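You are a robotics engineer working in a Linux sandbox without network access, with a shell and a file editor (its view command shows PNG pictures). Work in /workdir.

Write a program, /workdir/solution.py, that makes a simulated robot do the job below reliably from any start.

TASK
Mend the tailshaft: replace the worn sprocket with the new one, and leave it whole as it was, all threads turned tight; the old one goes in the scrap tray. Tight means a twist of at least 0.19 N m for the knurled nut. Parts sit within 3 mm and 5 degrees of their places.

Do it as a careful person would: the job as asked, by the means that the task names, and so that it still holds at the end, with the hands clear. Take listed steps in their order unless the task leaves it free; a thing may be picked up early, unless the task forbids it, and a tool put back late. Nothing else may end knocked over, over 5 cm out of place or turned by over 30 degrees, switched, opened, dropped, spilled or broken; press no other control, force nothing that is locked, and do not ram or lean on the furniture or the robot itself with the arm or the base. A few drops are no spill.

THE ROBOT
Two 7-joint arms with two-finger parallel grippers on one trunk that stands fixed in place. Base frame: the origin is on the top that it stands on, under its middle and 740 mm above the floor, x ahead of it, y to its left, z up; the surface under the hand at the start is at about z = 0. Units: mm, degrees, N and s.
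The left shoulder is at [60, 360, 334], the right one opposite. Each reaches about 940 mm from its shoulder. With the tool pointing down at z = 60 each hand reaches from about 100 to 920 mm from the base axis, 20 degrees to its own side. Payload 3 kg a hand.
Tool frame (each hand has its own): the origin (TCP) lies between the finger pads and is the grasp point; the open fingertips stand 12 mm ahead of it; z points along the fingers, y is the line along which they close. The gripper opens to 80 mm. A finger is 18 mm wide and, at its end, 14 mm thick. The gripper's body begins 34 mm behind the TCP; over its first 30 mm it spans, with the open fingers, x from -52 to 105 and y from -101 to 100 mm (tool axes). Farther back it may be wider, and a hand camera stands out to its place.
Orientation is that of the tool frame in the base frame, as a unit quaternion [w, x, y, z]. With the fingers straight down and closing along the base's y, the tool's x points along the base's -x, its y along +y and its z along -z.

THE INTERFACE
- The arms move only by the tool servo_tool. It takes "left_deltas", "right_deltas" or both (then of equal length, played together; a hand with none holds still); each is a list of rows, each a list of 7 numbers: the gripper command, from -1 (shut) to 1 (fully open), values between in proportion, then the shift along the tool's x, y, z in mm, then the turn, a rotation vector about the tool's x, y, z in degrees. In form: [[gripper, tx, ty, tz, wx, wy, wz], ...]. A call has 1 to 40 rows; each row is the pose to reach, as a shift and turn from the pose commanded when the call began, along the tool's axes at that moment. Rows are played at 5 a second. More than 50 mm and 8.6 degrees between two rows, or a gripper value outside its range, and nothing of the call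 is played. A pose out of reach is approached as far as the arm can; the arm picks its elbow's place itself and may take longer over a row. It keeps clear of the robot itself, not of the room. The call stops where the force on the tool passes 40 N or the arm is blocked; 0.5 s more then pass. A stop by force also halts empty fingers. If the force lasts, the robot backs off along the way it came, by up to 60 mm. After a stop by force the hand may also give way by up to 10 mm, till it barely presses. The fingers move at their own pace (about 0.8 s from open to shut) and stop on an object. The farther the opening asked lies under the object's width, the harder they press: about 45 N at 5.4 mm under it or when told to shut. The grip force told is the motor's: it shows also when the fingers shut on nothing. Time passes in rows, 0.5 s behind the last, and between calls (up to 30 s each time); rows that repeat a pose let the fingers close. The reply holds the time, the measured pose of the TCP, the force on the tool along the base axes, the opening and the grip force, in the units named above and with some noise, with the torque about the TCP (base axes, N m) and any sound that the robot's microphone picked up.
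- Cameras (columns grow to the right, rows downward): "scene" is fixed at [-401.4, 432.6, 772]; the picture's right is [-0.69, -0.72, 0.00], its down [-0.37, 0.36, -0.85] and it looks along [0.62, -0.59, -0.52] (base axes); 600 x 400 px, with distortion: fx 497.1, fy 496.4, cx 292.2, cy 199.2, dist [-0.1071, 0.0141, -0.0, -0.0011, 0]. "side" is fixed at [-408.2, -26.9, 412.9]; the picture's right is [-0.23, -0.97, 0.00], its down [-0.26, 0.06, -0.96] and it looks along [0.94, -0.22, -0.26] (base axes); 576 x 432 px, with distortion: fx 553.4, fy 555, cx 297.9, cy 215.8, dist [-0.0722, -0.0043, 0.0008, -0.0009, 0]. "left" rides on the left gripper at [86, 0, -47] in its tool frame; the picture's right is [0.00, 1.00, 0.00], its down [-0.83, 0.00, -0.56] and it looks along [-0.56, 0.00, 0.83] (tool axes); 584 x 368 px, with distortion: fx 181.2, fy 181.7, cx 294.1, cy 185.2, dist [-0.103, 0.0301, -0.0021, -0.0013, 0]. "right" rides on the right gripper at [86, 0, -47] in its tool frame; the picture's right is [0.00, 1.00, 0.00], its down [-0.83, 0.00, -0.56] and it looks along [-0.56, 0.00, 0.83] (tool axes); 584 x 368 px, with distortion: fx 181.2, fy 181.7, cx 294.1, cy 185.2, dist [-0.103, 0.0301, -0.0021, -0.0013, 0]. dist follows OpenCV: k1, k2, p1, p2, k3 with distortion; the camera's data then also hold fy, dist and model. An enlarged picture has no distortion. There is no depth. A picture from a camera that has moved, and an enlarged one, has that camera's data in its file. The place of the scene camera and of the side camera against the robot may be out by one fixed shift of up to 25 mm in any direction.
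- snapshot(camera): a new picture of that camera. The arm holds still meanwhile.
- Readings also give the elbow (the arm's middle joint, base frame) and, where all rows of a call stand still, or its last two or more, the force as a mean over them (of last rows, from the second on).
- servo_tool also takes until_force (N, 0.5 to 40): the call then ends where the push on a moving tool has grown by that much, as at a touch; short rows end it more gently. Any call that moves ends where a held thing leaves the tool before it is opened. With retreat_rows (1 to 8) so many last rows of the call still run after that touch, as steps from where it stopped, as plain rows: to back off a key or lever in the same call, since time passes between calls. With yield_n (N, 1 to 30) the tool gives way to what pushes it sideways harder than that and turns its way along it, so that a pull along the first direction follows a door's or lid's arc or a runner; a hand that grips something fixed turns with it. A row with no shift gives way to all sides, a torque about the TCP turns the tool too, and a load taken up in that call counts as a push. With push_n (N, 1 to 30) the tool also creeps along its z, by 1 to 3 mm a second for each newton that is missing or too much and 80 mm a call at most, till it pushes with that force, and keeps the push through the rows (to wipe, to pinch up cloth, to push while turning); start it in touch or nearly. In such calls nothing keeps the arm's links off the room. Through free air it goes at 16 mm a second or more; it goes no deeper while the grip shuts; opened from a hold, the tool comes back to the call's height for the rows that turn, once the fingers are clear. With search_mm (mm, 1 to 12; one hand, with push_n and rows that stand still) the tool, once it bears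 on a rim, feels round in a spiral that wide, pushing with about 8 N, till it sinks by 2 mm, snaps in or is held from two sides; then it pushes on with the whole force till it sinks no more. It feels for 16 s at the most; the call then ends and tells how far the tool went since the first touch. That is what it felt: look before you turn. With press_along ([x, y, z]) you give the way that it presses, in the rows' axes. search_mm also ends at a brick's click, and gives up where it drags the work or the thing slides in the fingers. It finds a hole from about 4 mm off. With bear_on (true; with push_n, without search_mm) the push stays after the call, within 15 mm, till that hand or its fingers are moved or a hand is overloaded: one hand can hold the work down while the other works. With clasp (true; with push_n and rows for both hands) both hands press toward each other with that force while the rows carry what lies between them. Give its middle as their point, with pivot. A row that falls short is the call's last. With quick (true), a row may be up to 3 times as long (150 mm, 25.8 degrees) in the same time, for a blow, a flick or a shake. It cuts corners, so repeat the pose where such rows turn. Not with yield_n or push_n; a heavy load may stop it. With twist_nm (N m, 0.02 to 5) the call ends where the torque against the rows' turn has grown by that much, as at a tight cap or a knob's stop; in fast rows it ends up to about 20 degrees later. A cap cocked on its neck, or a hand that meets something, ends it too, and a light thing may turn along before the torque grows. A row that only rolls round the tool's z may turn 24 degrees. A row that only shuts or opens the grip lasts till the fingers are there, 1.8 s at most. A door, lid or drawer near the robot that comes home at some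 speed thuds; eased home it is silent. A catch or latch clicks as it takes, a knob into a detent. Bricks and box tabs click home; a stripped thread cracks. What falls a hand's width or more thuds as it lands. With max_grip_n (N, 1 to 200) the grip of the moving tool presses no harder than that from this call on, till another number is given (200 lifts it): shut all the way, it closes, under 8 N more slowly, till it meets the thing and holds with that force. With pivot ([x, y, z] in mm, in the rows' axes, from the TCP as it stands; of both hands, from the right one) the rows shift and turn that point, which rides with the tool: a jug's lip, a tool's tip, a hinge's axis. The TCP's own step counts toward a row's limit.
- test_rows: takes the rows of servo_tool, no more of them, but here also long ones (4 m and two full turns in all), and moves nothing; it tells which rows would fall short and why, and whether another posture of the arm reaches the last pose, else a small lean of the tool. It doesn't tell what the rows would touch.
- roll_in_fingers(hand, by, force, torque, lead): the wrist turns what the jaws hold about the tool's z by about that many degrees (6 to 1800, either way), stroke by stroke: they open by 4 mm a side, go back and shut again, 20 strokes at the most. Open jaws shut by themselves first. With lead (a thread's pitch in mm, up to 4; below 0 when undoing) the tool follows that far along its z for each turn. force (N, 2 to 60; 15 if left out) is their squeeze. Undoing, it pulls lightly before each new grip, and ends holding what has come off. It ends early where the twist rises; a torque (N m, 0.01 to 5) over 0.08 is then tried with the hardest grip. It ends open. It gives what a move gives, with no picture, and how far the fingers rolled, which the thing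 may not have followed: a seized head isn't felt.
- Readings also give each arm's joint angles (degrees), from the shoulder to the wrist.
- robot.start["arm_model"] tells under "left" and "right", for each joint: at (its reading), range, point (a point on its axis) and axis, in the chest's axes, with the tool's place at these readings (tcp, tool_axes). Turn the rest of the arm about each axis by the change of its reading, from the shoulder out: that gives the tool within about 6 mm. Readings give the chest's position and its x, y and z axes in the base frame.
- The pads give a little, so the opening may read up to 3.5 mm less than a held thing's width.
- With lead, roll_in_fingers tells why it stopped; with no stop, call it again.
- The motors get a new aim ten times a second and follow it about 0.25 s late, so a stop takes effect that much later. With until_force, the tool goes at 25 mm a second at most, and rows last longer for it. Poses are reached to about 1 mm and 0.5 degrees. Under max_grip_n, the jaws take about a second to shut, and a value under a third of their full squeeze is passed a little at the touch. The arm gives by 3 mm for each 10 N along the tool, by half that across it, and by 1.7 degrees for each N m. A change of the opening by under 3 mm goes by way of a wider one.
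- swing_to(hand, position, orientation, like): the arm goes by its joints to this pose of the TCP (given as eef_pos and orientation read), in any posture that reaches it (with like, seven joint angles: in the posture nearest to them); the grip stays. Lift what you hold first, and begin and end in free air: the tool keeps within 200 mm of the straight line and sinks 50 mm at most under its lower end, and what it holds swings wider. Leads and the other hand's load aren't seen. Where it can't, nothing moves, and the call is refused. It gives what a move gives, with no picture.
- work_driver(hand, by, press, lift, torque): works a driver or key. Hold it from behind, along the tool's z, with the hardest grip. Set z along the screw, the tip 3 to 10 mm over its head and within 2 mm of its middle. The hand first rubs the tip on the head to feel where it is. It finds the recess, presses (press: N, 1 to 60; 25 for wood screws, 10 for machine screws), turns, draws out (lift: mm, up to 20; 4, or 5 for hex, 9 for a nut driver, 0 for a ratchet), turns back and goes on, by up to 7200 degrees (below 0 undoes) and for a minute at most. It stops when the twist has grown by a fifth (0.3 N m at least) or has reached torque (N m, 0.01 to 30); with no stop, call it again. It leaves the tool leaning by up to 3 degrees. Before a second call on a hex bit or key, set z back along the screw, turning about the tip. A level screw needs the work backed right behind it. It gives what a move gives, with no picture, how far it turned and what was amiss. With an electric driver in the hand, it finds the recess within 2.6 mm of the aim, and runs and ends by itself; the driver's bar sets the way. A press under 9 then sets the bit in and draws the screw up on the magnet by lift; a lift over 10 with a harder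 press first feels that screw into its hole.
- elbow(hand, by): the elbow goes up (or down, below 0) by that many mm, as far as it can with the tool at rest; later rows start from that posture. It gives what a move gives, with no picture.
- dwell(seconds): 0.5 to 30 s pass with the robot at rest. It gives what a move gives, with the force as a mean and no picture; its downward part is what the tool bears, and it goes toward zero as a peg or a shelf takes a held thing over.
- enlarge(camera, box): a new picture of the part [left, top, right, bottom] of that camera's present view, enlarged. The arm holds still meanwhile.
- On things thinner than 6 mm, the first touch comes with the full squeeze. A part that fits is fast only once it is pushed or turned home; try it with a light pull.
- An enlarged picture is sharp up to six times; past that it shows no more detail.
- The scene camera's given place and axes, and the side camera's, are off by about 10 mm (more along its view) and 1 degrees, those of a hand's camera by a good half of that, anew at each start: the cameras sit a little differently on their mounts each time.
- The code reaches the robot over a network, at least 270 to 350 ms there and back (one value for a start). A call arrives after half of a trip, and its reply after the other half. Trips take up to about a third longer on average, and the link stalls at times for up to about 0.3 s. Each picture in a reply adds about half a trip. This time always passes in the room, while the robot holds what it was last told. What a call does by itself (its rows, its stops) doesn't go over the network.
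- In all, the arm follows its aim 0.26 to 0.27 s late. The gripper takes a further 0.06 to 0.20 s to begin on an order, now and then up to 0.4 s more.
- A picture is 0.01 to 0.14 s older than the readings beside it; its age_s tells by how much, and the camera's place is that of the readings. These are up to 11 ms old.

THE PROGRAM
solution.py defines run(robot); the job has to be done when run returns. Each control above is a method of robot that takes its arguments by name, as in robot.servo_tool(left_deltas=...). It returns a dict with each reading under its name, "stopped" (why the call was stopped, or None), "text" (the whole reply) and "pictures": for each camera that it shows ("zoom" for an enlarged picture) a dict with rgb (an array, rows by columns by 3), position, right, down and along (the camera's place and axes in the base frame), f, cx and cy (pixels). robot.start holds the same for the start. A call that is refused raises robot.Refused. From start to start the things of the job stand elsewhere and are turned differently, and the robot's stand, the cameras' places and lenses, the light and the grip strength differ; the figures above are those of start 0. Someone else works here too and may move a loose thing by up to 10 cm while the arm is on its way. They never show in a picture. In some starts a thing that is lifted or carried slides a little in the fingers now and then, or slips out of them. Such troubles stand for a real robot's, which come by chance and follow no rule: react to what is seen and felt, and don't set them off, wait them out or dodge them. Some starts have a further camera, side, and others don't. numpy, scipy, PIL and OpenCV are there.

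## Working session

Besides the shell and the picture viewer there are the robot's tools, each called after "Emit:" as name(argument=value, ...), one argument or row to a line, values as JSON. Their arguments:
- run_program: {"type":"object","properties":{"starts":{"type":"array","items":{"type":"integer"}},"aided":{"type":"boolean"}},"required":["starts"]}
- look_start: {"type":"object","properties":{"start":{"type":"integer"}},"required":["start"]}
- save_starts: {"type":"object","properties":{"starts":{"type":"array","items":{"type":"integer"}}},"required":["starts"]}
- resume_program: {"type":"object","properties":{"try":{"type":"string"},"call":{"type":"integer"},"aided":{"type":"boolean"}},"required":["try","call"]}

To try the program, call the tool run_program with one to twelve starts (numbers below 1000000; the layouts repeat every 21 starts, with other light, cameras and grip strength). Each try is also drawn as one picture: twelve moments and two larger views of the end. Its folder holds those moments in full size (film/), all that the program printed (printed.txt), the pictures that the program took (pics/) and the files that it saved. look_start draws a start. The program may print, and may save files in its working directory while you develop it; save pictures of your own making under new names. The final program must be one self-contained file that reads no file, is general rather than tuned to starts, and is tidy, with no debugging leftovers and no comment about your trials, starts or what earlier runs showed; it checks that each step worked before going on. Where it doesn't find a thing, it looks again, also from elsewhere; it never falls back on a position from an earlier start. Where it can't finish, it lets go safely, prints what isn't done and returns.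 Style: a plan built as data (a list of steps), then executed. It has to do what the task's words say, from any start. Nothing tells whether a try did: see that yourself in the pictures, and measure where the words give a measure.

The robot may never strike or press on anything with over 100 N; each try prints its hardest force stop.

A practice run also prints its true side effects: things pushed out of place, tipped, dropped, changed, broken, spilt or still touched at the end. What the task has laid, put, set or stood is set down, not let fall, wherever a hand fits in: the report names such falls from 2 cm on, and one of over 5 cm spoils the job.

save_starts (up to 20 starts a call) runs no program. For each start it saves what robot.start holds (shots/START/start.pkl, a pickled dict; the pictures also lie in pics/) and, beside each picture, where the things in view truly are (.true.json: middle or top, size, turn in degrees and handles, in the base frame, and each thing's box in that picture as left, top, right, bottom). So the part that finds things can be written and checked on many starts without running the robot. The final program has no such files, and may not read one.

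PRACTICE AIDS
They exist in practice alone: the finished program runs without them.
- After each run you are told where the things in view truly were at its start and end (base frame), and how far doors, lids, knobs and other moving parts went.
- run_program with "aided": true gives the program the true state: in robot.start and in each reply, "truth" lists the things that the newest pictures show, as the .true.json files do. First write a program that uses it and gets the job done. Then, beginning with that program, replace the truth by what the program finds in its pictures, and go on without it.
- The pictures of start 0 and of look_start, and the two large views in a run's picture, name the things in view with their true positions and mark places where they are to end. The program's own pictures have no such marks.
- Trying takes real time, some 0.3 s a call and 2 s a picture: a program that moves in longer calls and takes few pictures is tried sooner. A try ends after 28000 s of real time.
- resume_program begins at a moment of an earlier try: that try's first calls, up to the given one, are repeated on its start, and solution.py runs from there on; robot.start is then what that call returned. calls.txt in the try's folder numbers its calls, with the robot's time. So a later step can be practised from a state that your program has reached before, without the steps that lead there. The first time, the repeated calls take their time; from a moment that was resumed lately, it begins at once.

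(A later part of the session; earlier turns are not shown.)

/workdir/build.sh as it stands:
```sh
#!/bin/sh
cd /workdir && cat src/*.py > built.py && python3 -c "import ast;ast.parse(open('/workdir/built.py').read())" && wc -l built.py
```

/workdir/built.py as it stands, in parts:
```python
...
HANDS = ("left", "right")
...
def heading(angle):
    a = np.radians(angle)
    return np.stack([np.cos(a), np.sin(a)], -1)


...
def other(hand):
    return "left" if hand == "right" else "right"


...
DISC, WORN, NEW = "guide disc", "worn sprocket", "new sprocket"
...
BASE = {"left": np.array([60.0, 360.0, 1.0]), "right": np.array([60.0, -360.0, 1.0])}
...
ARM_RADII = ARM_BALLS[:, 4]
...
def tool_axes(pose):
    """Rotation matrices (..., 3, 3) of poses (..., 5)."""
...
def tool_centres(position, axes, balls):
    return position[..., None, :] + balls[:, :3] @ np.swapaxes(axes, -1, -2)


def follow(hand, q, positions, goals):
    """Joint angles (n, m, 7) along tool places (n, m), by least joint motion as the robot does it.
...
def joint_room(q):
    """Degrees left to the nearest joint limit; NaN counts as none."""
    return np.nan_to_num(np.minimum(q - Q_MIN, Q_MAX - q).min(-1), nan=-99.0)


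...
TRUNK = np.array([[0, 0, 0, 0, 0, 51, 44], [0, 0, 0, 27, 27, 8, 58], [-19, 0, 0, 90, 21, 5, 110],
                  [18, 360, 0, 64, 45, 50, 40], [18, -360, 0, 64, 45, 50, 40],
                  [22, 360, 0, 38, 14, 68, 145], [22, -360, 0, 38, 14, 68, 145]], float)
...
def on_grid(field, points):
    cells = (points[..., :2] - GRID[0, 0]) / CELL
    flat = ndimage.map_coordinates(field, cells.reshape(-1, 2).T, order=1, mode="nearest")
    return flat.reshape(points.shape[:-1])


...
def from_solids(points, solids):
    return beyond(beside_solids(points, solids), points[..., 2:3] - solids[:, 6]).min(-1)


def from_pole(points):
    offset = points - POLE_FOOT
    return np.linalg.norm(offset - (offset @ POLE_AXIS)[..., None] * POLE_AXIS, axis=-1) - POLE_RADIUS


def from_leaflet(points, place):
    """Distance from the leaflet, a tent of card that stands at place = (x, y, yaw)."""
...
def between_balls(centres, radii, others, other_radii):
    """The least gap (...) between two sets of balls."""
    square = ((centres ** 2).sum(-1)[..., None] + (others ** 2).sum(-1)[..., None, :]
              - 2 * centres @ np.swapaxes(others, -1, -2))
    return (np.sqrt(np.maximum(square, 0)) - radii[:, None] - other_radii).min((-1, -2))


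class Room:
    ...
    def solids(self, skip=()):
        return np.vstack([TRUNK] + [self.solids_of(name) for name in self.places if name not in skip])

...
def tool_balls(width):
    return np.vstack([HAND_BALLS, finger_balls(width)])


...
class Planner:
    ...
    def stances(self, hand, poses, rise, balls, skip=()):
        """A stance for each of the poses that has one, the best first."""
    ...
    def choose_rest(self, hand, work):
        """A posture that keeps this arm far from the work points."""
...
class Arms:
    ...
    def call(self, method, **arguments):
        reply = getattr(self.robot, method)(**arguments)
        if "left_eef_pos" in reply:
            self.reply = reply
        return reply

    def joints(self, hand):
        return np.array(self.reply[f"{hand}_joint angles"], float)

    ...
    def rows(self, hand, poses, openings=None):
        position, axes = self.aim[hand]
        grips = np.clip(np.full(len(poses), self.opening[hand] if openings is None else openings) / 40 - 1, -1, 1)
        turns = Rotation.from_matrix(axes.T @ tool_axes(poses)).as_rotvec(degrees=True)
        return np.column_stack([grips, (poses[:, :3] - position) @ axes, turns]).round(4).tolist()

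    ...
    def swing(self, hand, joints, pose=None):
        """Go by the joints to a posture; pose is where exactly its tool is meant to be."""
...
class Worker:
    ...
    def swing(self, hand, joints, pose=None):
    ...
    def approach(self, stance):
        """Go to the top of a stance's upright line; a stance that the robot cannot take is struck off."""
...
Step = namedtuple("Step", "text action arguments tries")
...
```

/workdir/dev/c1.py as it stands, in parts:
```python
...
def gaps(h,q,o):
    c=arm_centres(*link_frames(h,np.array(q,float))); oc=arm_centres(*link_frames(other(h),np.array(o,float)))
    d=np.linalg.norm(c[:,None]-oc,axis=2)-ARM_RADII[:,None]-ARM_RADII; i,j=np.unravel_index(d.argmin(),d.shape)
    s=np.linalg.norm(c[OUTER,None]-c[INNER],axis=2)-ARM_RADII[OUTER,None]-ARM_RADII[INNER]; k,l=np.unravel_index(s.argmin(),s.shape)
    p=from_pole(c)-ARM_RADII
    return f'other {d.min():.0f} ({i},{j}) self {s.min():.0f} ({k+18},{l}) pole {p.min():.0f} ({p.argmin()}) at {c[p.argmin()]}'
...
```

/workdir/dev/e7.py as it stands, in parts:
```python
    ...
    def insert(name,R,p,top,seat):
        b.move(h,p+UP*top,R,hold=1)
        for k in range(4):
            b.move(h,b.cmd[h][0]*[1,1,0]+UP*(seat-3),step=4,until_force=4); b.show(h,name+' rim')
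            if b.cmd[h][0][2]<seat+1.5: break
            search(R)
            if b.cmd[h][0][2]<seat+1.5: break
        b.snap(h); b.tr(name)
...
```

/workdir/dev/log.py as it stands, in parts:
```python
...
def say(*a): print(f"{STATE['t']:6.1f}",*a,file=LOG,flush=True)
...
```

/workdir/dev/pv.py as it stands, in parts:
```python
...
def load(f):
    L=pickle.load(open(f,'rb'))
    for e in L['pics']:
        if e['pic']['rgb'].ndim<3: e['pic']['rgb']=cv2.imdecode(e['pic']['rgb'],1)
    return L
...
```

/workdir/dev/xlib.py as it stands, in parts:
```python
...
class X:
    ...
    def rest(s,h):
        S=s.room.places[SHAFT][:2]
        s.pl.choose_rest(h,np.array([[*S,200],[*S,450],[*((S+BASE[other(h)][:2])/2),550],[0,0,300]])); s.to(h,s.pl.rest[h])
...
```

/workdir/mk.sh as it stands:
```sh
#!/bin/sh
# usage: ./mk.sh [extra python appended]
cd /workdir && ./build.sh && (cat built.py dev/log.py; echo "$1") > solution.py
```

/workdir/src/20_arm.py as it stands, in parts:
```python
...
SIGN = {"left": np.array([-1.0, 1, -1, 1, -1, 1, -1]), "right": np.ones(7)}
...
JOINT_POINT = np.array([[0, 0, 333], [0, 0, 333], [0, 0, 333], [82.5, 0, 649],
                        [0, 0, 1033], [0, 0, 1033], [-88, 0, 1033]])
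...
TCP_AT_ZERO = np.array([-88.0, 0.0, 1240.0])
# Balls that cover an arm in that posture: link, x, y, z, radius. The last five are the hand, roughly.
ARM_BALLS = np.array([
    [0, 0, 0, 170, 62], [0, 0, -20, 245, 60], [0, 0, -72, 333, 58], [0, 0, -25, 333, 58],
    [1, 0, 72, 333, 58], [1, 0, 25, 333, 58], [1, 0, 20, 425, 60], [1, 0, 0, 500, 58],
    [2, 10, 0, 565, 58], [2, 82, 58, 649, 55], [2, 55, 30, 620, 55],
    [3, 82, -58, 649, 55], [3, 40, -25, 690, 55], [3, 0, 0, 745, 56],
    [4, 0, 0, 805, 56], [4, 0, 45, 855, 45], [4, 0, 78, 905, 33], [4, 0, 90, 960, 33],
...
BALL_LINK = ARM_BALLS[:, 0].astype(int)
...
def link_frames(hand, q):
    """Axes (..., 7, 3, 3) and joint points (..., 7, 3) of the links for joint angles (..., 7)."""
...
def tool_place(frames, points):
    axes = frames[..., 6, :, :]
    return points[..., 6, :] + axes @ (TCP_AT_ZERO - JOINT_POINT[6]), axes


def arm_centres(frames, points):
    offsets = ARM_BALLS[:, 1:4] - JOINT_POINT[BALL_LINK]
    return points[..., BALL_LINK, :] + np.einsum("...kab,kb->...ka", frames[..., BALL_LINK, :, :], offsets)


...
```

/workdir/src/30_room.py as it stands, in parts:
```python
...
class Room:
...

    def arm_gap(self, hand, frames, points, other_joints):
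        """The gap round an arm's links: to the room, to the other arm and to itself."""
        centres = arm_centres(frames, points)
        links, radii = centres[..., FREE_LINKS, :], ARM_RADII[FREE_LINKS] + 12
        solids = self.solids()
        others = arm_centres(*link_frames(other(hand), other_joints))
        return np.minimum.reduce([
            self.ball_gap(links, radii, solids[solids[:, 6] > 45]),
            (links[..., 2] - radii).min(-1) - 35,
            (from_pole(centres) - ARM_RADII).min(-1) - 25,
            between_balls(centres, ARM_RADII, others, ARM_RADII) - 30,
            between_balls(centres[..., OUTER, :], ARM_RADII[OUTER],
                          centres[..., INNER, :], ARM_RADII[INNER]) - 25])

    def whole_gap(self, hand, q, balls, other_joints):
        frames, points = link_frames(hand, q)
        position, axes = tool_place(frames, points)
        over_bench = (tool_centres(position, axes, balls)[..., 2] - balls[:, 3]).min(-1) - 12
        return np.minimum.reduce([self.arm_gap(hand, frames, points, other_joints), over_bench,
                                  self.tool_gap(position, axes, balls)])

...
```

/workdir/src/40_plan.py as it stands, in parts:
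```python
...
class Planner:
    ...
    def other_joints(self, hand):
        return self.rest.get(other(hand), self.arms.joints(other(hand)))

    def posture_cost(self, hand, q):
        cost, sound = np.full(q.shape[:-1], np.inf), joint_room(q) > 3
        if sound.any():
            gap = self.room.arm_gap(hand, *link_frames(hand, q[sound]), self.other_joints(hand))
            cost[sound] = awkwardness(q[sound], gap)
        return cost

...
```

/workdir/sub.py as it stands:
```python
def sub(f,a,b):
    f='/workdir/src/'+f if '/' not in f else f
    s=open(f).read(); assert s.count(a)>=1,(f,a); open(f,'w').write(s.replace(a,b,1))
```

View /workdir/viz/a.png

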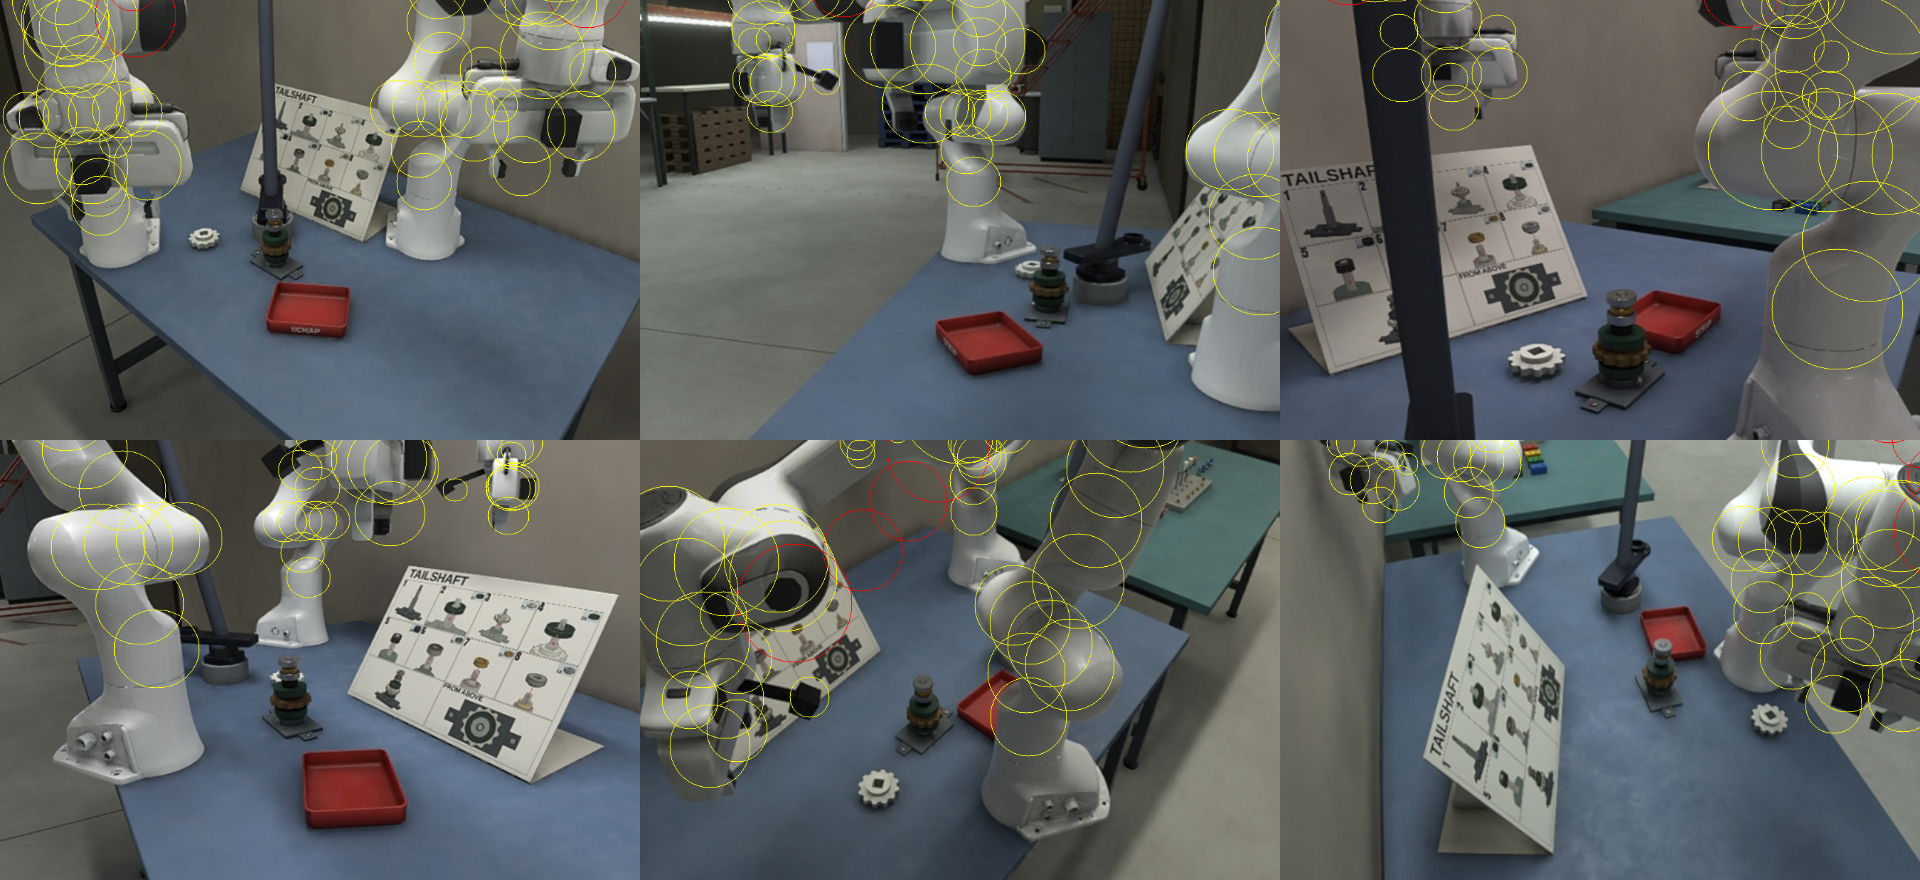

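```bash
cd /workdir; grep -n "arm_centres" src/*.py dev/*.py | cut -c1-170; cat > /tmp/e4.py <<'EOF'
import sys,re,glob; sys.path.insert(0,'/workdir')
from sub import sub
sub('20_arm.py','''def arm_centres(frames, points):
    offsets = ARM_BALLS[:, 1:4] - JOINT_POINT[BALL_LINK]
''','''def arm_centres(hand, q):
    frames, points = link_frames(hand, q)
    offsets = (ARM_BALLS[:, 1:4] - JOINT_POINT[BALL_LINK]) * [1, SIGN[hand][0], 1]
''')
sub('20_arm.py','# Balls that cover an arm in that posture: link, x, y, z, radius. The last five are the hand, roughly.',
 '# Balls that cover the right arm in that posture: link, x, y, z, radius. The left arm is its mirror image.\n# The last five are the hand, roughly.')
sub('30_room.py','''    def arm_gap(self, hand, frames, points, other_joints):''','''    def arm_gap(self, hand, q, other_joints):''')
sub('30_room.py','centres = arm_centres(frames, points)','centres = arm_centres(hand, q)')
sub('30_room.py','''        frames, points = link_frames(hand, q)
        position, axes = tool_place(frames, points)
        over_bench''','''        position, axes = tool_place(*link_frames(hand, q))
        over_bench''')
sub('30_room.py','self.arm_gap(hand, frames, points, other_joints)','self.arm_gap(hand, q, other_joints)')
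sub('40_plan.py','self.room.arm_gap(hand, *link_frames(hand, q[sound]), self.other_joints(hand))','self.room.arm_gap(hand, q[sound], self.other_joints(hand))')
for f in glob.glob('/workdir/src/*.py')+['/workdir/dev/c1.py']:
    s=open(f).read(); out=''; key='arm_centres(*link_frames('
    while key in s:
        i=s.index(key); j=i+len(key); d=1
        while d: d+={'(':1,')':-1}.get(s[j],0); j+=1
        out+=s[:i]+'arm_centres('+s[i+len(key):j]; s=s[j+1:]
    open(f,'w').write(out+s)
EOF
python3 /tmp/e4.py; ./build.sh; grep -n "arm_centres" src/*.py | cut -c1-150; python3 dev/c1.py | head -18
```

```text
src/20_arm.py:85:def arm_centres(frames, points):
src/30_room.py:89:            centres = arm_centres(*link_frames(hand, joints[hand]))
src/30_room.py:161:        centres = arm_centres(frames, points)
src/30_room.py:164:        others = arm_centres(*link_frames(other(hand), other_joints))
src/40_plan.py:100:        centres = arm_centres(*link_frames(hand, q))[:, 7:]
src/70_worker.py:80:            centres = arm_centres(*link_frames(each, self.arms.joints(each)))
dev/c1.py:4:    c=arm_centres(*link_frames(h,np.array(q,float))); oc=arm_centres(*link_frames(other(h),np.array(o,float)))
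dev/c1.py:16:        print(gaps('left',q,o)); c=arm_centres(*link_frames('left',np.array(q,float)))
1624 built.py
src/20_arm.py:86:def arm_centres(hand, q):
src/30_room.py:89:            centres = arm_centres(hand, joints[hand])
src/30_room.py:161:        centres = arm_centres(hand, q)
src/30_room.py:164:        others = arm_centres(other(hand), other_joints)
src/40_plan.py:100:        centres = arm_centres(hand, q)[:, 7:]
src/70_worker.py:80:            centres = arm_centres(each, self.arms.joints(each))
[ 43.3 -25.   18.4  68.4 -13.2 103.4 -51. ]
ok other 59 (18,2) self 396 (20,8) pole 110 (9) at [129.7  47.2 419.2]
ok other 54 (18,2) self 395 (20,8) pole 107 (9) at [137.5  40.2 374.9]
ok other 51 (18,2) self 395 (20,8) pole 112 (9) at [132.9  46.8 414.8]
ok other 75 (18,2) self 396 (20,8) pole 132 (9) at [145.1  58.2 441.7]
150 [75.  69.7 -2.4 48.1  2.6 62.3 43. ] other -0 (18,1) self 395 (20,8) pole 59 (9) at [ 91.4  31.3 364.5]
105 [75.  69.7 -2.4 48.1  2.6 62.3 -2. ] other -0 (18,1) self 395 (20,8) pole 59 (9) at [ 91.4  31.3 364.5]
60 [ 75.   69.7  -2.4  48.1   2.6  62.3 -47. ] other -0 (18,1) self 395 (20,8) pole 59 (9) at [ 91.4  31.3 364.5]
15 [ 75.   69.7  -2.4  48.1   2.6  62.3 -92. ] other -0 (18,1) self 395 (20,8) pole 59 (9) at [ 91.4  31.3 364.5]
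[ 77.8 -24.2 -10.9  65.2  18.3  49.1 -16.8] [-150.   124.    48.3] [131.1  12.    0.   45.1]
other 40 (28,0) self 273 (22,4) pole 61 (22) at [ 82.9 -77.6 268.6]
   shaft -1.0 18 trunk 16.0 28 [  77.6 -223.4  137.2]
other 48 (31,0) self 263 (22,4) pole 68 (26) at [  -2.5 -117.5  193.4]
   shaft -2.0 18 trunk 25.0 30 [  15.5 -218.3  114.1]
other 42 (28,0) self 264 (22,4) pole 54 (22) at [ 75.6 -72.  285. ]
   shaft 8.0 18 trunk 22.0 28 [  66.7 -217.   152.8]
other 42 (28,0) self 246 (18,4) pole 64 (22) at [ 78.5 -73.  325.1]
   shaft 42.0 18 trunk 27.0 30 [  -1.2 -217.8  158.1]
```

```bash
cd /workdir; cat > dev/probe.py <<'EOF'

# ---- probing the robot's own clearance rule
def raw_gaps(m,h,q,o):
    c=arm_centres(h,q); oc=arm_centres(other(h),o); p,R=tool_place(*link_frames(h,q)); tb=tool_balls(80); tc=tool_centres(p,R,tb)
    C=np.concatenate([c[...,8:-5,:],tc],-2); r=np.r_[ARM_RADII[8:-5],tb[:,3]]
    Co=np.concatenate([c[...,18:-5,:],tc],-2); ro=np.r_[ARM_RADII[18:-5],tb[:,3]]
    me=np.minimum.reduce([(from_solids(C,TRUNK)-r).min(-1),(from_pole(C)-r).min(-1),between_balls(C,r,oc,ARM_RADII),between_balls(Co,ro,c[...,:9,:],ARM_RADII[:9])])
    room=m.room; sol=room.solids()[len(TRUNK):]
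    ext=np.minimum.reduce([(from_solids(C,sol)-r).min(-1),(C[...,2]-r).min(-1),(on_grid(room.from_walls,C)-r).min(-1),(from_leaflet(C,room.leaflet)-r).min(-1)])
    return me,ext
def probe(m):
    rng=np.random.default_rng(int(abs(m.room.places[NEW][0])*1000)); out=[]; arms=m.arms
    for h in HANDS: m.planner.choose_rest(h,np.array([[200,0,200],[200,0,450],[100,-BASE[h][1]/2,300.]]))
    for h in HANDS:
        t0=STATE['t']; keep=m.planner.rest.pop(h)
        for n in range(900):
            if STATE['t']-t0>270: break
            kind=rng.choice(['own','own','own','mast','mast','other']); c={'own':BASE[h][:2],'mast':np.array([20,0.]),'other':BASE[other(h)][:2]}[kind]
            th=rng.uniform(0,360); z=rng.uniform(55,170); az=rng.uniform(0,360); tilt=rng.choice([0,0,20,35,45,45,55,-20])
            if kind=='own' and heading(th)[0]<-0.6: continue
            line=np.array([[*(c+r*heading(th)),z,az,tilt] for r in np.arange(310 if kind!='mast' else 250,30,-6.)])
            st=m.planner.stances(h,line[:1],0,tool_balls(80))
            if not st or st[0].cost>30: continue
            o=m.planner.other_joints(h); Q=follow(h,st[0].joints[None],line[None,:,:3],tool_axes(line)[None])[0]
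            me,ext=raw_gaps(m,h,np.nan_to_num(Q),o); ok=(joint_room(Q)>2)&(me>4)&(ext>18); k=np.argmin(ok)
            if k<3 or me[k]>35: continue
            if not m.approach(st[0]): out.append(dict(kind='approach',h=h,q=st[0].joints,o=o)); continue
            txt=arms.call('test_rows',**{h+'_deltas':arms.rows(h,line[1:min(k,41)])})['text']
            for j in range(k-1,0,-1):
                q0=arms.joints(h); n0=STATE['n']; good=arms.swing(h,Q[j],line[j])
                if STATE['n']>n0: break
            out.append(dict(kind=kind,h=h,Q=Q[:k],line=line[:k],j=j,good=good,o=arms.joints(other(h)),q=arms.joints(h),txt=txt,me=me[:k],stop=arms.reply['stopped']))
            say('PROBE',kind,h,'deepest',me[k-1].round(),'taken',me[j].round(),good,repr(txt[-260:]))
            arms.swing(h,Q[0],line[0])
            pickle.dump(out,open('probe.pkl','wb'))
        m.planner.rest[h]=keep
CUT=lambda p:p[:1]+[Step('probe',probe,(),1)]
EOF
./mk.sh "JPG=1
$(cat dev/probe.py)"
```

```text
1624 built.py
```

Emit:
run_program(
  starts=[0,7,11,12],
  aided=true,
)

```text
start 0: the program ran to its end; ended at 554 s after 340 calls; force stops 0; side effects: none; picture: runs/019_start0/film.png
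truly, at the start (base frame, mm): guide disc middle [223.0, -202.0, 32.0], turned -45.0 degrees; new sprocket middle [289.0, -107.0, 14.0], turned -156.0 degrees; guide disc middle [223.0, -202.0, 72.0], turned -45.0 degrees; spacer sleeve middle [223.0, -202.0, 86.0], turned -45.0 degrees; shaft bearing middle [223.0, -202.0, 100.0], turned -45.0 degrees; thrust collar middle [223.0, -202.0, 110.0], turned -45.0 degrees; knurled nut middle [223.0, -202.0, 122.0], turned -45.0 degrees; worn sprocket middle [223.0, -202.0, 52.0], turned -45.0 degrees; scrap tray top [370.0, -308.0, 4.0], turned -46.0 degrees; leaflet middle [507.0, 10.0, 133.0], turned -62.0 degrees; scrap tray middle [370.0, -308.0, 15.0], turned -46.0 degrees
truly, at the end (base frame, mm): guide disc middle [223.0, -202.0, 32.0], turned -45.0 degrees; new sprocket middle [289.0, -107.0, 14.0], turned -156.0 degrees; guide disc middle [223.0, -202.0, 72.0], turned -45.0 degrees; spacer sleeve middle [223.0, -202.0, 86.0], turned -45.0 degrees; shaft bearing middle [223.0, -202.0, 100.0], turned -45.0 degrees; thrust collar middle [223.0, -202.0, 110.0], turned -45.0 degrees; knurled nut middle [223.0, -202.0, 122.0], turned -45.0 degrees; worn sprocket middle [223.0, -202.0, 52.0], turned -45.0 degrees; scrap tray top [370.0, -308.0, 4.0], turned -46.0 degrees
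The tailshaft is mended.

start 7: the program ran to its end; ended at 554 s after 357 calls; force stops 0; side effects: none; picture: runs/019_start7/film.png
truly, at the start (base frame, mm): guide disc middle [215.0, 100.0, 32.0], turned -90.0 degrees; new sprocket middle [107.0, 202.0, 14.0], turned -5.0 degrees; guide disc middle [215.0, 100.0, 72.0], turned -90.0 degrees; spacer sleeve middle [215.0, 100.0, 86.0], turned -90.0 degrees; shaft bearing middle [215.0, 100.0, 100.0], turned -90.0 degrees; thrust collar middle [215.0, 100.0, 110.0], turned -90.0 degrees; knurled nut middle [215.0, 100.0, 122.0], turned -90.0 degrees; worn sprocket middle [215.0, 100.0, 52.0], turned -90.0 degrees; scrap tray top [207.0, -126.0, 4.0], turned -57.0 degrees; leaflet middle [605.0, 53.0, 133.0], turned -79.0 degrees
truly, at the end (base frame, mm): guide disc middle [215.0, 100.0, 32.0], turned -90.0 degrees; new sprocket middle [107.0, 202.0, 14.0], turned -5.0 degrees; guide disc middle [215.0, 100.0, 72.0], turned -90.0 degrees; spacer sleeve middle [215.0, 100.0, 86.0], turned -90.0 degrees; shaft bearing middle [215.0, 100.0, 100.0], turned -90.0 degrees; thrust collar middle [215.0, 100.0, 110.0], turned -90.0 degrees; knurled nut middle [215.0, 100.0, 122.0], turned -90.0 degrees; worn sprocket middle [215.0, 100.0, 52.0], turned -90.0 degrees; scrap tray top [207.0, -126.0, 4.0], turned -57.0 degrees
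The tailshaft is mended.

start 11: the program ran to its end; ended at 558 s after 362 calls; force stops 0; side effects: none; picture: runs/019_start11/film.png
truly, at the start (base frame, mm): guide disc middle [223.0, 202.0, 32.0], turned -135.0 degrees; new sprocket middle [310.0, 338.0, 14.0], turned 168.0 degrees; guide disc middle [223.0, 202.0, 72.0], turned -135.0 degrees; spacer sleeve middle [223.0, 202.0, 86.0], turned -135.0 degrees; shaft bearing middle [223.0, 202.0, 100.0], turned -135.0 degrees; thrust collar middle [223.0, 202.0, 110.0], turned -135.0 degrees; knurled nut middle [223.0, 202.0, 122.0], turned -135.0 degrees; worn sprocket middle [223.0, 202.0, 52.0], turned -135.0 degrees; scrap tray top [66.0, 162.0, 4.0], turned -138.0 degrees
truly, at the end (base frame, mm): guide disc middle [223.0, 202.0, 32.0], turned -135.0 degrees; new sprocket middle [310.0, 338.0, 14.0], turned 168.0 degrees; guide disc middle [223.0, 202.0, 72.0], turned -135.0 degrees; spacer sleeve middle [223.0, 202.0, 86.0], turned -135.0 degrees; shaft bearing middle [223.0, 202.0, 100.0], turned -135.0 degrees; thrust collar middle [223.0, 202.0, 110.0], turned -135.0 degrees; knurled nut middle [223.0, 202.0, 122.0], turned -135.0 degrees; worn sprocket middle [223.0, 202.0, 52.0], turned -135.0 degrees; scrap tray top [66.0, 162.0, 4.0], turned -138.0 degrees
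The tailshaft is mended.

start 12: the program ran to its end; ended at 564 s after 382 calls; force stops 0; side effects: none; picture: runs/019_start12/film.png
truly, at the start (base frame, mm): guide disc middle [165.0, -50.0, 32.0], turned -90.0 degrees; new sprocket middle [194.0, 171.0, 14.0], turned -16.0 degrees; guide disc middle [165.0, -50.0, 72.0], turned -90.0 degrees; spacer sleeve middle [165.0, -50.0, 86.0], turned -90.0 degrees; shaft bearing middle [165.0, -50.0, 100.0], turned -90.0 degrees; thrust collar middle [165.0, -50.0, 110.0], turned -90.0 degrees; knurled nut middle [165.0, -50.0, 122.0], turned -90.0 degrees; worn sprocket middle [165.0, -50.0, 52.0], turned -90.0 degrees; scrap tray top [272.0, -204.0, 4.0], turned -101.0 degrees; leaflet middle [549.0, -33.0, 133.0], turned -96.0 degrees; scrap tray middle [272.0, -204.0, 15.0], turned -101.0 degrees
truly, at the end (base frame, mm): guide disc middle [165.0, -50.0, 32.0], turned -90.0 degrees; new sprocket middle [194.0, 171.0, 14.0], turned -16.0 degrees; guide disc middle [165.0, -50.0, 72.0], turned -90.0 degrees; spacer sleeve middle [165.0, -50.0, 86.0], turned -90.0 degrees; shaft bearing middle [165.0, -50.0, 100.0], turned -90.0 degrees; thrust collar middle [165.0, -50.0, 110.0], turned -90.0 degrees; knurled nut middle [165.0, -50.0, 122.0], turned -90.0 degrees; worn sprocket middle [165.0, -50.0, 52.0], turned -90.0 degrees; scrap tray top [272.0, -204.0, 4.0], turned -101.0 degrees
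The tailshaft is mended.
```

```bash
cd /workdir; for s in 0 7 11 12; do cp runs/019_start$s/probe.pkl data/probe_$s.pkl; done; cat > dev/c2.py <<'EOF'
import sys,glob,re; sys.argv=sys.argv[:1]
exec(open('/workdir/dev/pv.py').read())
D=[d for f in sorted(glob.glob('data/probe_*.pkl')) for d in pickle.load(open(f,'rb'))]
def classes(h,q,o):
    c=arm_centres(h,q); oc=arm_centres(other(h),o); p,R=tool_place(*link_frames(h,q)); tb=tool_balls(80); tc=tool_centres(p,R,tb)
    mov={'fore':(c[12:20],ARM_RADII[12:20]),'wrist':(c[20:27],ARM_RADII[20:27]),'body':(tc[:27],tb[:27,3]),'cam':(tc[27:30],tb[27:30,3]),'fing':(tc[30:],tb[30:,3])}
    own=3 if h=='left' else 4; oth=7-own; g={}
    for k,(C,r) in mov.items():
        g[k,'mast']=min((from_solids(C,TRUNK[:3])-r).min(),(from_pole(C)-r).min())
        g[k,'foot']=(from_solids(C,TRUNK[[own,own+2]])-r).min(); g[k,'ofoot']=(from_solids(C,TRUNK[[oth,oth+2]])-r).min()
        g[k,'l1']=between_balls(C,r,c[:4],ARM_RADII[:4]); g[k,'oarm']=between_balls(C,r,oc,ARM_RADII)
        if k!='fore': g[k,'l2']=between_balls(C,r,c[4:9],ARM_RADII[4:9])
    g['fore','l2']=between_balls(c[16:20],ARM_RADII[16:20],c[4:8],ARM_RADII[4:8])
    return g
if __name__=='__main__':
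    print(len(D),[d['kind'] for d in D].count('approach'),'not good',sum(not d.get('good',True) for d in D))
    low={}; ref=[]
    for d in D:
        if d['kind']=='approach': continue
        if d['good']:
            for k,v in classes(d['h'],d['q'],d['o']).items(): low.setdefault(k,[]).append(round(v))
        if d['j']<len(d['Q'])-1 and d['good']:
            g=classes(d['h'],d['Q'][d['j']+1],d['o']); ref.append((d['kind'],[(k[0]+'-'+k[1],round(g[k])) for k in sorted(g,key=g.get)[:3]]))
    for k,v in low.items(): print(k,sorted(v)[:6])
    for r in sorted(ref): print(r)
    for d in [d for d in D if d['kind']!='approach' and 'short' in d['txt']][:4]: print(d['j'],len(d['Q']),d['txt'][:500])
    print('test_rows short',sum('fall short' in d.get('txt','') for d in D),'swing refused',len(ref))
EOF
python3 dev/c2.py | sed "s/['()]//g"
```

```text
254 7 not good 1
fore, mast [1, 1, 3, 3, 4, 4]
fore, foot [84, 96, 106, 109, 111, 112]
fore, ofoot [60, 98, 101, 108, 112, 113]
fore, l1 [12, 13, 13, 19, 20, 20]
fore, oarm [12, 13, 13, 13, 14, 14]
wrist, mast [2, 3, 4, 4, 4, 6]
wrist, foot [38, 44, 45, 48, 49, 49]
wrist, ofoot [26, 48, 48, 59, 64, 67]
wrist, l1 [17, 32, 33, 38, 39, 45]
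wrist, oarm [5, 5, 5, 7, 8, 8]
wrist, l2 [11, 13, 14, 16, 20, 29]
body, mast [4, 4, 4, 4, 4, 4]
body, foot [22, 24, 25, 26, 27, 28]
body, ofoot [19, 21, 22, 23, 24, 26]
body, l1 [41, 43, 44, 44, 46, 47]
body, oarm [16, 16, 16, 23, 24, 31]
body, l2 [106, 108, 110, 114, 114, 114]
cam, mast [4, 4, 5, 5, 5, 5]
cam, foot [29, 31, 31, 35, 38, 39]
cam, ofoot [12, 17, 23, 28, 46, 46]
cam, l1 [22, 25, 26, 27, 32, 34]
cam, oarm [9, 11, 20, 23, 23, 25]
cam, l2 [40, 56, 60, 63, 64, 70]
fing, mast [4, 5, 5, 5, 5, 6]
fing, foot [31, 33, 34, 35, 36, 37]
fing, ofoot [28, 29, 31, 31, 32, 36]
fing, l1 [39, 48, 53, 55, 56, 57]
fing, oarm [40, 45, 47, 47, 53, 54]
fing, l2 [130, 156, 157, 158, 159, 160]
fore, l2 [12, 19, 25, 28, 28, 29]
np.str_mast, [fing-mast, 4, body-mast, 8, cam-mast, 25]
np.str_mast, [fing-mast, 17, fore-l2, 25, body-mast, 36]
np.str_mast, [fore-l1, 17, body-mast, 18, wrist-mast, 35]
np.str_mast, [wrist-oarm, 18, fore-mast, 40, fing-mast, 55]
np.str_other, [body-oarm, 10, wrist-oarm, 11, fing-ofoot, 30]
np.str_other, [body-oarm, 11, body-ofoot, 17, fing-ofoot, 23]
np.str_other, [body-ofoot, 15, wrist-oarm, 31, body-oarm, 32]
np.str_other, [body-ofoot, 17, body-oarm, 37, wrist-oarm, 41]
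np.str_other, [body-ofoot, 17, wrist-oarm, 25, body-oarm, 37]
np.str_other, [body-ofoot, 19, wrist-oarm, 25, fore-oarm, 35]
np.str_other, [body-ofoot, 20, wrist-ofoot, 43, body-oarm, 44]
np.str_other, [body-ofoot, 22, cam-ofoot, 41, fing-ofoot, 41]
np.str_other, [body-ofoot, 23, body-oarm, 32, fing-ofoot, 34]
np.str_other, [body-ofoot, 23, wrist-oarm, 25, body-oarm, 29]
np.str_other, [body-ofoot, 24, body-oarm, 25, fing-ofoot, 44]
np.str_other, [cam-oarm, 8, fing-ofoot, 24, fore-oarm, 32]
np.str_other, [cam-oarm, 13, fing-ofoot, 34, fore-oarm, 37]
np.str_other, [cam-oarm, 17, fore-oarm, 19, fing-ofoot, 39]
np.str_other, [cam-ofoot, 8, cam-oarm, 20, body-ofoot, 25]
np.str_other, [cam-ofoot, 11, cam-oarm, 31, fing-ofoot, 72]
np.str_other, [fing-ofoot, 25, cam-oarm, 30, fore-oarm, 32]
np.str_other, [fing-ofoot, 30, fore-oarm, 32, wrist-oarm, 35]
np.str_other, [fore-oarm, 6, wrist-oarm, 61, wrist-ofoot, 71]
np.str_other, [fore-oarm, 7, cam-ofoot, 40, cam-oarm, 46]
np.str_other, [fore-oarm, 7, wrist-ofoot, 58, body-ofoot, 59]
np.str_other, [fore-oarm, 8, wrist-oarm, 73, body-ofoot, 86]
np.str_other, [fore-oarm, 10, body-ofoot, 60, body-oarm, 64]
np.str_other, [fore-oarm, 11, body-ofoot, 68, body-oarm, 79]
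np.str_other, [fore-oarm, 11, body-ofoot, 72, wrist-oarm, 79]
np.str_other, [fore-oarm, 13, body-oarm, 43, body-ofoot, 57]
np.str_other, [fore-oarm, 14, cam-oarm, 44, cam-ofoot, 60]
np.str_other, [fore-oarm, 14, wrist-oarm, 54, body-oarm, 70]
np.str_other, [fore-oarm, 17, body-ofoot, 63, wrist-oarm, 69]
np.str_other, [fore-oarm, 17, wrist-oarm, 30, body-ofoot, 47]
np.str_other, [fore-oarm, 18, body-ofoot, 55, wrist-oarm, 63]
np.str_other, [fore-oarm, 18, fing-mast, 42, cam-mast, 58]
np.str_other, [fore-oarm, 18, wrist-oarm, 43, body-ofoot, 75]
np.str_other, [fore-oarm, 23, wrist-oarm, 27, body-ofoot, 33]
np.str_other, [fore-oarm, 23, wrist-oarm, 28, body-ofoot, 75]
np.str_other, [fore-oarm, 24, body-ofoot, 29, body-oarm, 43]
np.str_other, [fore-oarm, 24, wrist-oarm, 27, body-oarm, 36]
np.str_other, [fore-oarm, 25, body-oarm, 43, body-ofoot, 61]
np.str_other, [fore-oarm, 25, cam-oarm, 82, wrist-oarm, 93]
np.str_other, [fore-oarm, 25, wrist-oarm, 81, body-oarm, 90]
np.str_other, [wrist-oarm, 6, body-oarm, 40, body-ofoot, 43]
np.str_other, [wrist-oarm, 7, fore-mast, 44, body-ofoot, 101]
np.str_other, [wrist-oarm, 8, body-oarm, 11, fore-oarm, 23]
np.str_other, [wrist-oarm, 11, cam-oarm, 18, cam-ofoot, 24]
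np.str_other, [wrist-oarm, 11, cam-ofoot, 54, fore-mast, 58]
np.str_other, [wrist-oarm, 12, body-ofoot, 35, body-oarm, 43]
np.str_other, [wrist-oarm, 13, cam-oarm, 23, cam-ofoot, 48]
np.str_other, [wrist-oarm, 15, cam-ofoot, 17, fore-oarm, 18]
np.str_other, [wrist-oarm, 18, body-oarm, 19, fing-ofoot, 26]
np.str_other, [wrist-oarm, 20, body-ofoot, 23, fore-oarm, 40]
np.str_other, [wrist-oarm, 20, fore-mast, 39, body-ofoot, 41]
np.str_own, [body-foot, 17, fing-foot, 27, body-l1, 42]
np.str_own, [body-foot, 18, wrist-l2, 30, wrist-foot, 34]
np.str_own, [body-foot, 19, fing-foot, 39, wrist-l1, 43]
np.str_own, [body-foot, 20, body-l1, 43, wrist-foot, 44]
np.str_own, [body-foot, 23, body-l1, 39, wrist-l1, 41]
np.str_own, [body-foot, 23, wrist-foot, 40, fing-foot, 42]
np.str_own, [body-foot, 24, body-l1, 51, fing-foot, 54]
np.str_own, [body-foot, 24, wrist-l1, 34, fore-mast, 39]
np.str_own, [body-foot, 25, body-l1, 36, fing-foot, 43]
np.str_own, [body-foot, 26, body-l1, 41, wrist-l1, 52]
np.str_own, [body-foot, 31, fing-foot, 37, body-l1, 41]
np.str_own, [cam-foot, 25, cam-l1, 41, wrist-l1, 75]
np.str_own, [cam-foot, 25, wrist-l2, 27, cam-l1, 47]
np.str_own, [cam-l1, 19, fing-foot, 36, fing-l1, 49]
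np.str_own, [cam-l1, 27, fing-foot, 28, fing-l1, 41]
np.str_own, [cam-l1, 29, cam-foot, 34, fing-foot, 38]
np.str_own, [cam-l1, 29, fing-foot, 30, cam-foot, 31]
np.str_own, [fing-foot, 31, body-foot, 33, cam-foot, 63]
np.str_own, [fing-foot, 34, cam-l1, 35, fing-l1, 51]
np.str_own, [fing-foot, 36, cam-l1, 41, fing-l1, 48]
np.str_own, [fore-l1, 5, wrist-l1, 63, cam-mast, 68]
np.str_own, [fore-l1, 11, wrist-l1, 64, fore-l2, 78]
np.str_own, [fore-l1, 14, fore-l2, 96, wrist-l1, 105]
np.str_own, [fore-l1, 15, wrist-l1, 56, wrist-l2, 74]
np.str_own, [fore-l1, 21, fore-l2, 91, body-foot, 93]
np.str_own, [fore-l2, 13, body-mast, 75, wrist-mast, 102]
np.str_own, [fore-l2, 19, body-foot, 40, body-l1, 53]
np.str_own, [fore-l2, 23, body-mast, 78, cam-l2, 82]
np.str_own, [wrist-l1, 11, body-foot, 104, wrist-l2, 105]
np.str_own, [wrist-l2, 10, fore-l2, 76, wrist-l1, 80]
np.str_own, [wrist-l2, 11, wrist-foot, 45, wrist-l1, 54]
np.str_own, [wrist-l2, 12, body-foot, 48, wrist-l1, 50]
np.str_own, [wrist-l2, 14, cam-foot, 76, cam-l1, 103]
20 25 left hand would fall short: row 21, 22, 23, 24 row 21: the arm would meet the robots body; short by 6.0 mm and 0.0 degrees; no clear posture reaches the last pose from here; it does with the tool turned by [5.0, 30.0, 0.0] degrees about the base axes
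25 28 left hand would fall short: row 27 row 27: the arm would meet the other arm; short by 4.0 mm and 0.0 degrees; no clear posture reaches the last pose from here; it does with the tool turned by [-13.0, 4.0, -6.0] degrees about the base axes
16 25 left hand would fall short: row 18, 19, 20, 21, 22, 23, 24 row 18: the arm would meet the other arm; short by 5.0 mm and 0.0 degrees; no clear posture reaches the last pose from here; it does with the tool turned by [3.0, 12.0, 9.0] degrees about the base axes
25 29 left hand would fall short: row 26, 27, 28 row 26: the arm would meet the robots body; short by 5.0 mm and 0.0 degrees; no clear posture reaches the last pose from here; it does with the tool turned by [20.0, 22.0, 0.0] degrees about the base axes
test_rows short 57 swing refused 88
```

```bash
cd /workdir; ls; wc -l src/*.py
```

```text
build.sh
built.py
data
dev
grid.py
mk.sh
mont.py
pics
runs
shots
solution.py
src
start0
sub.py
tools_list.py
viz
   66 src/10_head.py
   66 src/15_parts.py
  151 src/20_arm.py
  198 src/30_room.py
  154 src/40_plan.py
   90 src/50_motion.py
  225 src/60_vision.py
  246 src/70_worker.py
  428 src/80_job.py
 1624 total
```

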